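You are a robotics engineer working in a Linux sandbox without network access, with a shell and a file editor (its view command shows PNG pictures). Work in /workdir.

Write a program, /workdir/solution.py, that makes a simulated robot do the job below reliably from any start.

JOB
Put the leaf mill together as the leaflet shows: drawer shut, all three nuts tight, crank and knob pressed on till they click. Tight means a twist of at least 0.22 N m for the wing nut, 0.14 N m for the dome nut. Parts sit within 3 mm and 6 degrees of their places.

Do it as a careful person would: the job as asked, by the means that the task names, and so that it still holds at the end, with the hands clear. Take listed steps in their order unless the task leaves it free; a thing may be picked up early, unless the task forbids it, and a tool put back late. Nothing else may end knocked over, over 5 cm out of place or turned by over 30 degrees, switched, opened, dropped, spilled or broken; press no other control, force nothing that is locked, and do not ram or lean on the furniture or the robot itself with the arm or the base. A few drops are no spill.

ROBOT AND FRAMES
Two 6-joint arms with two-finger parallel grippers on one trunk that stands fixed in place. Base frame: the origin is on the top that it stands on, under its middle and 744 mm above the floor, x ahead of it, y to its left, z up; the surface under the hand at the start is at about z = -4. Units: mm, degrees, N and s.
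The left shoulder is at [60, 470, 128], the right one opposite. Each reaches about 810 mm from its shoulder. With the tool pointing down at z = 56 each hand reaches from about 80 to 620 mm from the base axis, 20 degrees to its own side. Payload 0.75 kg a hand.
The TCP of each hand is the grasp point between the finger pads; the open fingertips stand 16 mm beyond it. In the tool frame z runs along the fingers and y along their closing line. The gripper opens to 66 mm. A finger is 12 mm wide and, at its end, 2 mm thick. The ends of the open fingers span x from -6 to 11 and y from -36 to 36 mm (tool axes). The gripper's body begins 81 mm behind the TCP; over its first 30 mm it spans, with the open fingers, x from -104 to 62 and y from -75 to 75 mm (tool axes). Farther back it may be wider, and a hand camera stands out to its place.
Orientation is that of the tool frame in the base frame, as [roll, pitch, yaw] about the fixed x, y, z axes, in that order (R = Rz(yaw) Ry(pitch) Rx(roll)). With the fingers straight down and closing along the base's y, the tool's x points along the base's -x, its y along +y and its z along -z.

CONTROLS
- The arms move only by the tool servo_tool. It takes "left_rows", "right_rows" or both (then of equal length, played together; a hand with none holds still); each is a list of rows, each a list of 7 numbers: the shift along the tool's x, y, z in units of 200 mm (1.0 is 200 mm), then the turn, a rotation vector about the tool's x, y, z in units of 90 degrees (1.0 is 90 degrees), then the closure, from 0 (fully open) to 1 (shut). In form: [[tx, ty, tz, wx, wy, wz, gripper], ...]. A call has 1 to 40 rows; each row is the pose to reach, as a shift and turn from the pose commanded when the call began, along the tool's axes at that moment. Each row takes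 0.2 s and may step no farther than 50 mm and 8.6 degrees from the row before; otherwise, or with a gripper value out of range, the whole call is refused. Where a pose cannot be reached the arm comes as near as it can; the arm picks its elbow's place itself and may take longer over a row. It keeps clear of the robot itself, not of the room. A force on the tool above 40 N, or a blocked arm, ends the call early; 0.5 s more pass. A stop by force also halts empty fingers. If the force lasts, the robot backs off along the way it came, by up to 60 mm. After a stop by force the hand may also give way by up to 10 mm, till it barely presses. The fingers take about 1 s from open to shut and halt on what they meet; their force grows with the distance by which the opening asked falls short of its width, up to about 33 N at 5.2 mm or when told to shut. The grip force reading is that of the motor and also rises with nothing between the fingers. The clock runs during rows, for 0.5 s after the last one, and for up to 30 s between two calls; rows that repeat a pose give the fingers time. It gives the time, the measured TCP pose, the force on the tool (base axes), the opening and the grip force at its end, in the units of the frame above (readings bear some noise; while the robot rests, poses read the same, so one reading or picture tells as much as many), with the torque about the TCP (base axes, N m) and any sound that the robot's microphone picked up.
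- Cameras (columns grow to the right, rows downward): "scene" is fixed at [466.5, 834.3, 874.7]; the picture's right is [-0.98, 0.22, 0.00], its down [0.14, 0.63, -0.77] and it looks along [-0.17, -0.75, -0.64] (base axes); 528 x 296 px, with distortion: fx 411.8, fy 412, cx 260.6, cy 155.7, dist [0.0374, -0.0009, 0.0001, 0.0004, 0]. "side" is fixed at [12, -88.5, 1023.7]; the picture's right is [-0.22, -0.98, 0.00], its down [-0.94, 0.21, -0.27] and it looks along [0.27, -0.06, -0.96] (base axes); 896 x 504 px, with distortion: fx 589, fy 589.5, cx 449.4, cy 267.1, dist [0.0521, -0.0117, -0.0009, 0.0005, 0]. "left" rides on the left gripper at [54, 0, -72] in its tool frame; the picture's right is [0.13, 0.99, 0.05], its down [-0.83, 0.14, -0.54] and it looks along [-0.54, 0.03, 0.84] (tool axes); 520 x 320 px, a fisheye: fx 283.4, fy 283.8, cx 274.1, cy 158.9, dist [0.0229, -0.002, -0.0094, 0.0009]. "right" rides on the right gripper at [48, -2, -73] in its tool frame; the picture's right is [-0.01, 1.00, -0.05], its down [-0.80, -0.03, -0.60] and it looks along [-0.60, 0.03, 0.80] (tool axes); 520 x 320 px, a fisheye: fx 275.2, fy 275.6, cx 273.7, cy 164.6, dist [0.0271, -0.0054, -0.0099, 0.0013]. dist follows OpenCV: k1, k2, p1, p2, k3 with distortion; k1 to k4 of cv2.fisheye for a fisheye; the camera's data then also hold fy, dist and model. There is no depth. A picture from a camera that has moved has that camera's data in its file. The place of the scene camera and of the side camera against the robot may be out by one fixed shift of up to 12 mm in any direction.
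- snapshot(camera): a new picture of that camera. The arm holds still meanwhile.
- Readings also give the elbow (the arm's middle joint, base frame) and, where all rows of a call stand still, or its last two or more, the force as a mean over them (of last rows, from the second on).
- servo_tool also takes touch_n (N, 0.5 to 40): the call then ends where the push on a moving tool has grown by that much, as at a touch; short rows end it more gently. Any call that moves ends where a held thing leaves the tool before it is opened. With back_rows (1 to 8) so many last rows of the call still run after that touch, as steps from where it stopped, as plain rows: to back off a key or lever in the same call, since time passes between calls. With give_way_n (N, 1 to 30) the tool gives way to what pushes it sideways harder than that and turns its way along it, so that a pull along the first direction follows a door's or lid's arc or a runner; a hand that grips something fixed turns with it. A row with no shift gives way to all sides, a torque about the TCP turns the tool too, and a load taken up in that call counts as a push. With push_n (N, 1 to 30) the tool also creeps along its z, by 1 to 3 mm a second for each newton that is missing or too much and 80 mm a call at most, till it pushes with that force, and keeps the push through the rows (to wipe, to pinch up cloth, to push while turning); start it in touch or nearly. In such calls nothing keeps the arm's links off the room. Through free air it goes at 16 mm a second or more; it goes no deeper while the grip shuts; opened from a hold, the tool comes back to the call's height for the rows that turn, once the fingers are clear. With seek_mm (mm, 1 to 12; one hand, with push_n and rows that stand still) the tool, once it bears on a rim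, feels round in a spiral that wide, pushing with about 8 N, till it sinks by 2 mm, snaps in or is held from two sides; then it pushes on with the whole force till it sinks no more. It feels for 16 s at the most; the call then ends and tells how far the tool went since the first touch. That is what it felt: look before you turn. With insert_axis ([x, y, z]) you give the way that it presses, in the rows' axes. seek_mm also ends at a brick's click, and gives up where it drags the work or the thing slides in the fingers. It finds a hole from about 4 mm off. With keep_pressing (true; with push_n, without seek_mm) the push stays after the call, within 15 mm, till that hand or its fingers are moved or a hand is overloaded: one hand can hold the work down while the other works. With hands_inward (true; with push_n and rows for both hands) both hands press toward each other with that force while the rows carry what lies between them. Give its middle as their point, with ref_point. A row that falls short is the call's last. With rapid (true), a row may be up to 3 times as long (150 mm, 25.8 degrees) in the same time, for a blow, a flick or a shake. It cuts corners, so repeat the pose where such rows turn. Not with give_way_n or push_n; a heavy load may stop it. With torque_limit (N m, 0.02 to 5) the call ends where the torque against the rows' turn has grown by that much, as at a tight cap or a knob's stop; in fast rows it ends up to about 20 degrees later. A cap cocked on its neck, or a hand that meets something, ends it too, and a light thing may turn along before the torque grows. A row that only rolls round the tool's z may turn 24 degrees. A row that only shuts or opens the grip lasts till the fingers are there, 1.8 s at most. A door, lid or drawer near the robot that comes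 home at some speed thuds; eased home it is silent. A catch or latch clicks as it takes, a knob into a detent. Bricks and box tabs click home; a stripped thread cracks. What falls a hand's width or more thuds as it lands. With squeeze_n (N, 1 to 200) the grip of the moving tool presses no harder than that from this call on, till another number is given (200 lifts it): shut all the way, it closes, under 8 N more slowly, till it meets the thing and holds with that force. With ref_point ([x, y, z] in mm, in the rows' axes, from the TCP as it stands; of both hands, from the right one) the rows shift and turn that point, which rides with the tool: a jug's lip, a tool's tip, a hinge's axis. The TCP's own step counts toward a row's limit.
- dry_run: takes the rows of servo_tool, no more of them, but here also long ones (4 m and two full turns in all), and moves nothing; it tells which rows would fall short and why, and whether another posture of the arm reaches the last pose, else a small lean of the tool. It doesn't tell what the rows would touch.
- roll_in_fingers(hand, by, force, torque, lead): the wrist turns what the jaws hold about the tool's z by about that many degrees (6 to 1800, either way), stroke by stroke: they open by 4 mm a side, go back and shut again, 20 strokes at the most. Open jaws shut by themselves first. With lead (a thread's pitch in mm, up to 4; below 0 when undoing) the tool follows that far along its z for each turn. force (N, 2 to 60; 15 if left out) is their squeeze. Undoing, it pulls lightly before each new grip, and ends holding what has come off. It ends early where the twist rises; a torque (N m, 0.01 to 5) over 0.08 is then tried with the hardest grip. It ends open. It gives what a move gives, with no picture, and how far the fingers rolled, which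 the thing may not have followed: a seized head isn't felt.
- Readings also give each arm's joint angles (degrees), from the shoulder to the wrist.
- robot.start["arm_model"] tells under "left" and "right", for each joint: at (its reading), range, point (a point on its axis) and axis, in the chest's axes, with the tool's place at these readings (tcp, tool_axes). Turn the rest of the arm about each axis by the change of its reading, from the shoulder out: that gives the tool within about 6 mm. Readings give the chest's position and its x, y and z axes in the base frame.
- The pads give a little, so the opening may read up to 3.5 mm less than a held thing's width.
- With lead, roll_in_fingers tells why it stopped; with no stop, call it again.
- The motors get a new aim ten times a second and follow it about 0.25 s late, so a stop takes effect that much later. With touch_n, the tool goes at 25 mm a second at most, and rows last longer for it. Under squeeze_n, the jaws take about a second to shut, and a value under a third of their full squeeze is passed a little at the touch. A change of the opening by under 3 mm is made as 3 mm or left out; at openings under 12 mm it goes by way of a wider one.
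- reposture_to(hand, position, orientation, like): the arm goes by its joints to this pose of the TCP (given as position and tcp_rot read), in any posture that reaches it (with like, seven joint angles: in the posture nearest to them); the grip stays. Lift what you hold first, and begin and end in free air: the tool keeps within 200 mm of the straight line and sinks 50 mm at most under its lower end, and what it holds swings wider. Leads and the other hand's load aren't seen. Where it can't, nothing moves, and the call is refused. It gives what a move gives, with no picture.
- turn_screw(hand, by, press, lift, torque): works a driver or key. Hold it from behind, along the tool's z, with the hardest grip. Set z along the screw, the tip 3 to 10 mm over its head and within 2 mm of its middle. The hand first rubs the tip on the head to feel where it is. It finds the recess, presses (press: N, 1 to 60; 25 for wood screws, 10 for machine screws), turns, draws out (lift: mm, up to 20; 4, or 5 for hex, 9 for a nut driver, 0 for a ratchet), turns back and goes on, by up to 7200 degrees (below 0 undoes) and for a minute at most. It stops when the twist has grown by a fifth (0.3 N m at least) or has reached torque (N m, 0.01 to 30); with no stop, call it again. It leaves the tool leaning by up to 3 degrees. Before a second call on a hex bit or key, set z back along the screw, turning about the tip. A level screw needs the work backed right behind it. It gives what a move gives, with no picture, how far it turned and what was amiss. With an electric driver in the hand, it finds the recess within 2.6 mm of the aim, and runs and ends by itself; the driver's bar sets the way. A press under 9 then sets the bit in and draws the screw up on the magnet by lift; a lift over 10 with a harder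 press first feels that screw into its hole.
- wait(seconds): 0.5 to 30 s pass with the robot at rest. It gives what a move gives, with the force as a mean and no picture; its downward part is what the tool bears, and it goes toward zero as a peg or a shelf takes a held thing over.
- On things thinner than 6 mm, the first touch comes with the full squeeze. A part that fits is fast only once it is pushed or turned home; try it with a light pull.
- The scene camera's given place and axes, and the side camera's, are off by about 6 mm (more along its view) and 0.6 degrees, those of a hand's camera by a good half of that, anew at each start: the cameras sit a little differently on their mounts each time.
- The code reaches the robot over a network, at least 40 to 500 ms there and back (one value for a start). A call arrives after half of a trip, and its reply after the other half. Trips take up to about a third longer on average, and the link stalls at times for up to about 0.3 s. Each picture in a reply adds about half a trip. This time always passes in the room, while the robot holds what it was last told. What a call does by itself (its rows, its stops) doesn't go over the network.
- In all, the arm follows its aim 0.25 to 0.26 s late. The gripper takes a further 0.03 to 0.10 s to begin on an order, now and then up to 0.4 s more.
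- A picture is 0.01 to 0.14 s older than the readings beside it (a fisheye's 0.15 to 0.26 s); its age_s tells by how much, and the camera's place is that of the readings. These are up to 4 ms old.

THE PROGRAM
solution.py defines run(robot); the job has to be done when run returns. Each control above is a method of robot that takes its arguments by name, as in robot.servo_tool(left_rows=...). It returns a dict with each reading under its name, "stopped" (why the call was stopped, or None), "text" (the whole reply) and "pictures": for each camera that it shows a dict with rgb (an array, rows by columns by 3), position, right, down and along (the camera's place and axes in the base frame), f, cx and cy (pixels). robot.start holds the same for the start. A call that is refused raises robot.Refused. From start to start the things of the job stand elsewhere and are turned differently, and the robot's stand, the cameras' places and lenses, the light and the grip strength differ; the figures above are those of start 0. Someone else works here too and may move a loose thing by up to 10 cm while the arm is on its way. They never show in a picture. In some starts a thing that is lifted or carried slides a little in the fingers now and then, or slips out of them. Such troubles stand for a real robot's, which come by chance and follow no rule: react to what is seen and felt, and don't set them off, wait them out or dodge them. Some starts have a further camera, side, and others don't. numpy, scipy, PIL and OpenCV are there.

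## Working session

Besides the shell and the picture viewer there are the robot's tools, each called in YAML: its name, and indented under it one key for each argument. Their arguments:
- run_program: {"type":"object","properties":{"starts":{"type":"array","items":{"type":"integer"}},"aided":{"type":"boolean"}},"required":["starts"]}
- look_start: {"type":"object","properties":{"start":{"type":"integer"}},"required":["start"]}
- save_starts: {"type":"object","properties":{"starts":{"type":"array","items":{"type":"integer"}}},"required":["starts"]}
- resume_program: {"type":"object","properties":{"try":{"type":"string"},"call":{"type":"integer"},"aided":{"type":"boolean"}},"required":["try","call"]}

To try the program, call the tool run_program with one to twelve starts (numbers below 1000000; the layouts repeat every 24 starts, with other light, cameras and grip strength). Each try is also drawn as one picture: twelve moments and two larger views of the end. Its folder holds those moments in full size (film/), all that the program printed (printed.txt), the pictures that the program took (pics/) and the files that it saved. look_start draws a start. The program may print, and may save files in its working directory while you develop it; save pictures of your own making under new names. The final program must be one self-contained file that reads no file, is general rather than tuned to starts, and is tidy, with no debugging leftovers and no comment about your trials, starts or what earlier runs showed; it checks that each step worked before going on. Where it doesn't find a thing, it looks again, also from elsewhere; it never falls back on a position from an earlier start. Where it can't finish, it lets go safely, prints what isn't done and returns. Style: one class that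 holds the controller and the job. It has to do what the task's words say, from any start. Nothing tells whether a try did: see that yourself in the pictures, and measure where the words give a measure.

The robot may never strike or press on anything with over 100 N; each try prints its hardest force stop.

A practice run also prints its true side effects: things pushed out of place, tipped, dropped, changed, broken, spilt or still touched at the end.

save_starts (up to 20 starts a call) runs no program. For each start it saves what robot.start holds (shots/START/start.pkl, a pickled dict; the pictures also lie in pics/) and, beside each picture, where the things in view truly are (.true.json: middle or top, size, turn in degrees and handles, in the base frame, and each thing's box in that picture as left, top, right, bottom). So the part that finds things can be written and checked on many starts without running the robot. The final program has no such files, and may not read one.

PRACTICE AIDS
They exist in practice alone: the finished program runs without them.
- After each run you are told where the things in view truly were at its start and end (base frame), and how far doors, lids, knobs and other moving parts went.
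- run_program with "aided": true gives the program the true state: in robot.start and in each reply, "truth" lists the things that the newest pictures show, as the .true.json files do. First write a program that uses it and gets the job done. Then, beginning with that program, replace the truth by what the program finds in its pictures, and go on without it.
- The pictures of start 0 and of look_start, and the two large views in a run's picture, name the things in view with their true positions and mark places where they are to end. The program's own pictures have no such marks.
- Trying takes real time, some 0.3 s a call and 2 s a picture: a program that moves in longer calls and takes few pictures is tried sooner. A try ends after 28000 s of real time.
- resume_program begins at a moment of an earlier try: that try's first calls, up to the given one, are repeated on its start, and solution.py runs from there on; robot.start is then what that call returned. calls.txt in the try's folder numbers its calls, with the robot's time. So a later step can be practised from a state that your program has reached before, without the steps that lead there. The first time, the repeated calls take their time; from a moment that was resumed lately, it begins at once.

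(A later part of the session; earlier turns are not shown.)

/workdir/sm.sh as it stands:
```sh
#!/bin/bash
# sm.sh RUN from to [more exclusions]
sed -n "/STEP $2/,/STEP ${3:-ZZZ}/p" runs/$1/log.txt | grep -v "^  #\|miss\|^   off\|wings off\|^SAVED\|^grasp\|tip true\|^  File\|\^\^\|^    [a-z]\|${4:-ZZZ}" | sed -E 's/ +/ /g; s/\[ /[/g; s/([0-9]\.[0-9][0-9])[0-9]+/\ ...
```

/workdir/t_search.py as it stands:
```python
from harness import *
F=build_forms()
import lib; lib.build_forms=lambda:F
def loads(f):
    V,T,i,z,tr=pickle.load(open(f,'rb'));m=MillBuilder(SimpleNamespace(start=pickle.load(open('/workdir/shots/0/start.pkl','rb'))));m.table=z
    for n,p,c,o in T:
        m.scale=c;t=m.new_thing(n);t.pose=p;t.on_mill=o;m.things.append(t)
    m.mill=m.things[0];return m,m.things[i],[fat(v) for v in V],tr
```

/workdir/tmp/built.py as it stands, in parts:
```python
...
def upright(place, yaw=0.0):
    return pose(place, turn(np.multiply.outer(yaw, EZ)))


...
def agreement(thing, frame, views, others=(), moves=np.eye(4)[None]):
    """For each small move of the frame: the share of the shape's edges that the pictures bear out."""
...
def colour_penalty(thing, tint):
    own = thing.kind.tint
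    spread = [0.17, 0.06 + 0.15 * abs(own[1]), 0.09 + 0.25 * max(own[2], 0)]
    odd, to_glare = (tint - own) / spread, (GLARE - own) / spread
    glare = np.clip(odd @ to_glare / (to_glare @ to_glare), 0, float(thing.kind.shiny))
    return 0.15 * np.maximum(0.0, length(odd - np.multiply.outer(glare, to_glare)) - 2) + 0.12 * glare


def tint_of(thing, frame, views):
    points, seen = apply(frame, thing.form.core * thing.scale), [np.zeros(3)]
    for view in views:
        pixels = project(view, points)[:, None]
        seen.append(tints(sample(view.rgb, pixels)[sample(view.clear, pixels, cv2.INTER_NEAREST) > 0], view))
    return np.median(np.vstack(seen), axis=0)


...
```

View /workdir/tmp/a.png

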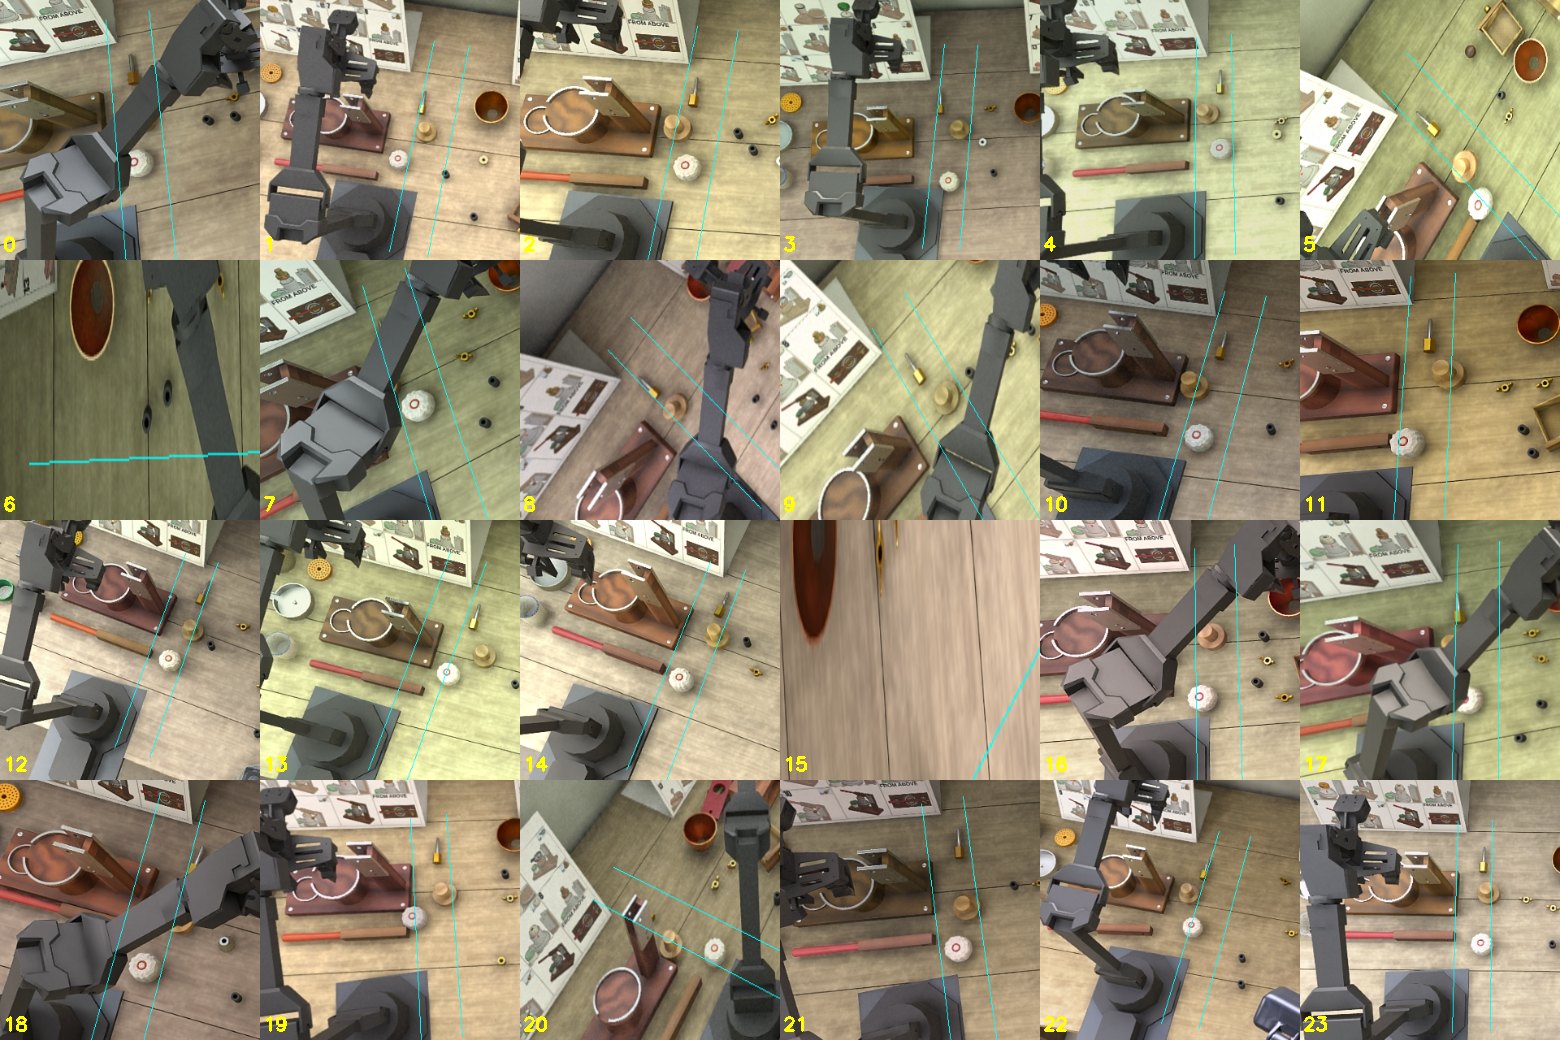

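```bash
cd /workdir; sed -n '/STEP bearing bar/,/TROUBLE/p' runs/042_start40/log.txt | uniq | grep -v miss | sed -E 's/ +/ /g' | tail -22 | cut -c1-150; echo ==43; sed -n '/STEP knob/,$p' runs/042_start43/log.txt | grep -v miss | sed -E 's/ +/ /g' | grep -B4 -m2 'TROUBLE the hand' | cut -c1-170; sed -n '/STEP knob/,$p' runs/042_start43/log.txt | grep 'passed its' | sed -E 's/ +/ /g' | cut -c1-110; echo ==44; W=160 ./sm.sh 042_start44 drawer foot | head -14
```

```text
grasp bearing bar right 20.4 (0, 23.2)
grasp bearing bar right 23.5 (0, 23.2)
 #1012 2133s r 20 [85.5, -271.8, 159.6] [-178.6, -0.7, -142.4] F [-0.5, 0.7, 1.2] Tz -0.01 o 66.1 0.1 
 #1013 2134s r 2 [85.5, -271.9, 159.4] [-178.6, -0.7, -142.4] F [0.1, 0.7, 1.8] Tz 0.01 o 66.1 0.0 
 #1015 2139s r 20 [122.2, -66.8, 158.6] [-179.5, 1.6, 117.4] F [-1.0, -3.5, -0.8] Tz 0.0 o 66.1 0.0 
 #1017 2143s r 20 [245.2, -235.6, 167.2] [-179.8, -1.4, -110.8] F [0.5, 1.2, 0.0] Tz 0.0 o 66.1 0.0 
 #1018 2146s r 11 [254.9, -300.9, 160.2] [179.2, -0.9, -62.6] F [1.9, 2.1, 0.4] Tz 0.01 o 66.1 0.0 
 #1020 2151s r 20 [341.0, -339.9, 126.9] [-180.0, -1.3, -142.8] F [1.0, 1.1, 1.0] Tz 0.03 o 66.1 0.0 
refit crank 0.81 [0.36 0.89 0. ]
 #1022 2154s r 14 [378.4, -264.6, 53.9] [179.8, -1.3, -114.0] F [0.4, 1.7, 1.2] Tz 0.02 o 34.9 0.1 
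refit bearing bar 0.82 [0. 0.4 0. ]
 #1024 2157s r 8 [378.6, -264.3, 34.7] [179.9, -1.3, -114.2] F [0.5, 0.7, 1.7] Tz 0.01 o 34.9 0.0 
 #1025 2158s r 6 [377.3, -264.9, 23.5] [179.4, -1.4, -114.2] F [0.2, 0.5, 0.5] Tz 0.0 o 34.9 0.0 
 #1026 2160s r 3 [377.8, -265.0, 25.3] [179.6, -1.6, -114.2] F [0.0, -0.1, -2.0] Tz 0.0 o 34.9 0.0 
 #1027 2161s r 3 [378.4, -264.5, 25.5] [179.8, -1.3, -114.2] F [1.2, 0.5, -0.3] Tz 0.02 o 34.9 0.1 
 #1028 2162s r 2 [378.4, -264.5, 25.5] [179.8, -1.3, -114.2] F [0.6, 0.5, 1.0] Tz 0.02 o 24.5 32.9 
width bearing bar 24.5 25.1
 #1029 2164s r 8 [378.1, -264.7, 44.7] [179.8, -1.5, -114.2] F [1.1, 0.0, -2.9] Tz 0.02 o 24.5 33.0 
grip bearing bar 0.65 0.71 0.2 -0.6 [ 0.18 -0.22 -0.31] [ 0.03 -0.23 -0.14]
 tip true tilt 0 est 0.0 dz -1.4
 #1031 2167s r 20 [377.7, -265.0, 207.2] [179.8, -1.6, -114.4] F [-0.5, 0.0, -1.1] Tz 0.0 o 0.0 25.7 ['heard: thud', 'stopped in row 9 (right hand): t
TROUBLE the hand was stopped on its way [('mount', 1631), ('bring', 1560), ('prepare', 1486), ('move_aside', 1473), ('set_down', 1428), ('travel', 106
==43
width knob 27.6 28.7
 #1371 2918s r 8 [284.3, -413.3, 51.2] [-179.3, 0.6, -165.0] F [-0.1, -0.5, -1.8] Tz -0.04 o 27.6 32.8 
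grip knob 0.39 0.56 -0.1 -1.6 [ 0.02 -0.01 -0.09] [-0.01 0.34 -0. ]
 #1373 2920s r 20 [284.2, -413.6, 135.5] [-179.2, 0.6, -165.2] F [0.7, 0.0, -1.4] Tz 0.02 o 0.0 23.6 ['stopped in row 5 (right hand): the held thing left the tool; the co
TROUBLE the hand was stopped on its way [('fit_knob', 1653), ('bring', 1569), ('travel', 1063)]
--
grasp knob right 16.2 (35, 27.4)
grasp knob right 23.5 (0, 27.4)
 #1401 2989s r 20 [256.7, -386.0, 141.7] [-158.7, -41.1, -107.0] F [-0.1, 0.5, 1.5] Tz -0.05 o 39.0 0.0 
 #1402 2990s r 7 [256.0, -386.2, 100.0] [-158.5, -40.6, -107.3] F [-2.5, -1.0, 5.6] Tz 0.38 o 39.0 0.1 ['stopped in row 4 (right hand): the force on the tool passed its l
TROUBLE the hand was stopped on its way [('fit_knob', 1653), ('bring', 1560), ('prepare', 1486), ('move_aside', 1472), ('take', 1407), ('grip', 1390), ('travel', 1063)]
 #1402 2990s r 7 [256.0, -386.2, 100.0] [-158.5, -40.6, -107.3] F [-2.5, -1.0, 5.6] Tz 0.38 o 39.0 0.1 ['stopp
 #1410 3008s r 6 [254.6, -386.9, 98.7] [-157.9, -40.5, -108.1] F [-2.3, -1.7, 5.1] Tz 0.33 o 39.0 0.0 ['stoppe
 #1418 3026s r 6 [255.6, -386.1, 100.1] [-157.9, -40.6, -107.9] F [-1.3, 0.2, 4.2] Tz 0.34 o 39.0 0.0 ['stoppe
 #1426 3044s r 7 [256.0, -387.7, 99.7] [-158.3, -40.5, -107.7] F [-2.7, -1.4, 4.5] Tz 0.33 o 39.0 0.1 ['stoppe
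 #1434 3062s r 6 [254.6, -386.0, 101.1] [-158.1, -41.1, -108.1] F [-1.2, -0.8, -0.1] Tz 0.05 o 39.0 0.0 ['stop
 #1442 3080s r 6 [255.4, -386.7, 99.9] [-157.6, -40.5, -108.2] F [-1.9, -1.3, 5.2] Tz 0.39 o 39.0 0.1 ['stoppe
 #1450 3098s r 6 [256.2, -385.4, 72.1] [-159.2, -41.0, -106.5] F [-1.4, -0.7, 5.4] Tz 0.29 o 39.0 0.2 ['stoppe
==44

STEP drawer cpu 35 wall 425
refit bearing bar -0.06 [0.44 0.53 0. ]
TROUBLE the bearing bar isn't where it was [('fit_drawer', 1714), ('insert_drawer', 1696), ('move_aside', 1471), ('check_place', 1293)]
likely bearing bar 0.09[356. -283.]0 -0.38[447. -106.]0
likely bearing bar -0.05[355. -283.]0 -0.44[353. -282.]90
refit bearing bar 0.08 [0. 0. 0.]
likely bearing bar -0.33[454. -71.]180 -0.38[472. -115.]0
refit bearing bar 0.2 [-3.08 -0.7 -0. ]
likely bearing bar 0.16[355. -283.]0 -0.01[409. 8.]180
likely bearing bar 0.07[356. -283.]0 -0.43[354. -282.]90
refit bearing bar 0.23 [0. 0. 0.]
likely bearing bar 0.10[411. -16.]180 -0.28[452. -17.]180
refit bearing bar 0.58 [0.05 -0.18 -0. ]
```

```bash
cd /workdir
python - <<'E'
import sys;sys.path.insert(0,'/workdir')
from t_search import *
import glob
ims=[]
for f in sorted(glob.glob('runs/042_start44/search*.pkl'))[:2]:
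    m,t,V,tr=loads(f);t.pose=upright((356,-283,m.table),-63+90)
    for v in V:
        a=agreement(t,t.pose,[v])[0];c=tint_of(t,t.pose,[v]);print(a.round(2),c.round(2),colour_penalty(t,c).round(2),np.percentile(v.rgb[::6, ::6][v.clear[::6, ::6] > 0], 65, axis=0))
        ims.append(v.rgb)
cv2.imwrite('tmp/a.png',np.hstack(ims[-3:])[...,::-1])
E
```

```text
0.8 [-0.7   0.78  0.53] 0.9 [147. 126.  98.]
0.77 [-0.19  0.52  0.12] 0.2 [117.  97.  75.]
0.84 [-0.61  0.74  0.51] 0.85 [136. 109.  81.]
0.79 [-0.27  0.6   0.25] 0.39 [108.  91.  69.]
0.82 [-0.56  0.71  0.42] 0.7 [133. 112.  86.]
0.79 [-0.29  0.56  0.18] 0.27 [119. 101.  77.]
0.79 [-0.59  0.76  0.54] 0.9 [118.  96.  72.]
```

View /workdir/tmp/a.png

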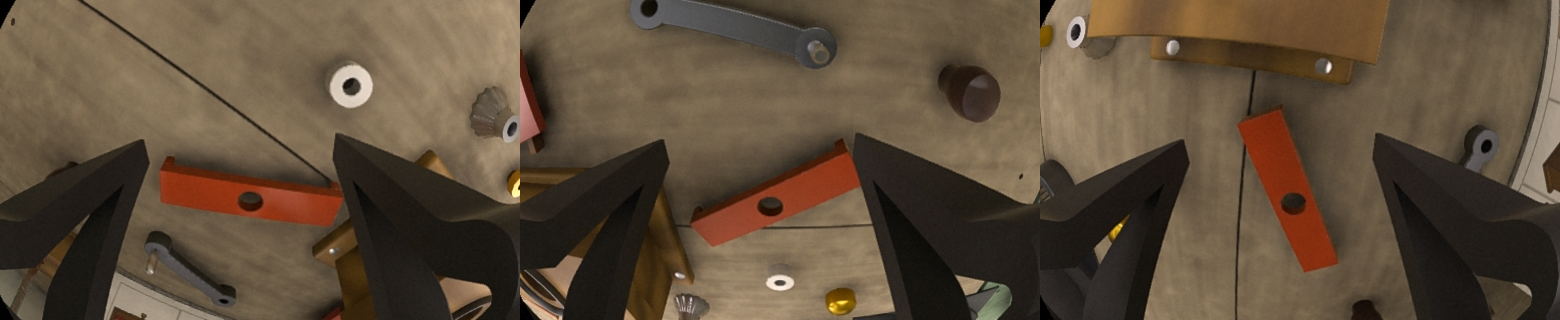

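```bash
cd /workdir && wc -l src/*.py && cat build.py && cat ed.py
```

```text
   223 src/a_geom.py
   116 src/b_calib.py
   131 src/c_shape.py
   129 src/d_fit.py
   162 src/e_parts.py
   144 src/f_find.py
   170 src/z1_move.py
   263 src/z2_see.py
   696 src/z3_job.py
  2034 total
import glob,re
s=''.join(open(f).read() for f in sorted(glob.glob('/workdir/src/*.py')))
s=''.join(l for l in s.splitlines(True) if not l.rstrip().endswith('#D'))
compile(s,'solution.py','exec');open('/workdir/solution.py','w').write(s);print(len(s.splitlines()),'lines')
def sub(p,*prs):
    import glob
    p=glob.glob('/workdir/src/'+p+'*')[0] if '.' not in p else p
    s=open(p).read()
    for a,b in zip(prs[::2],prs[1::2]):
        assert s.count(a)==1,(a,s.count(a));s=s.replace(a,b)
    open(p,'w').write(s)
```

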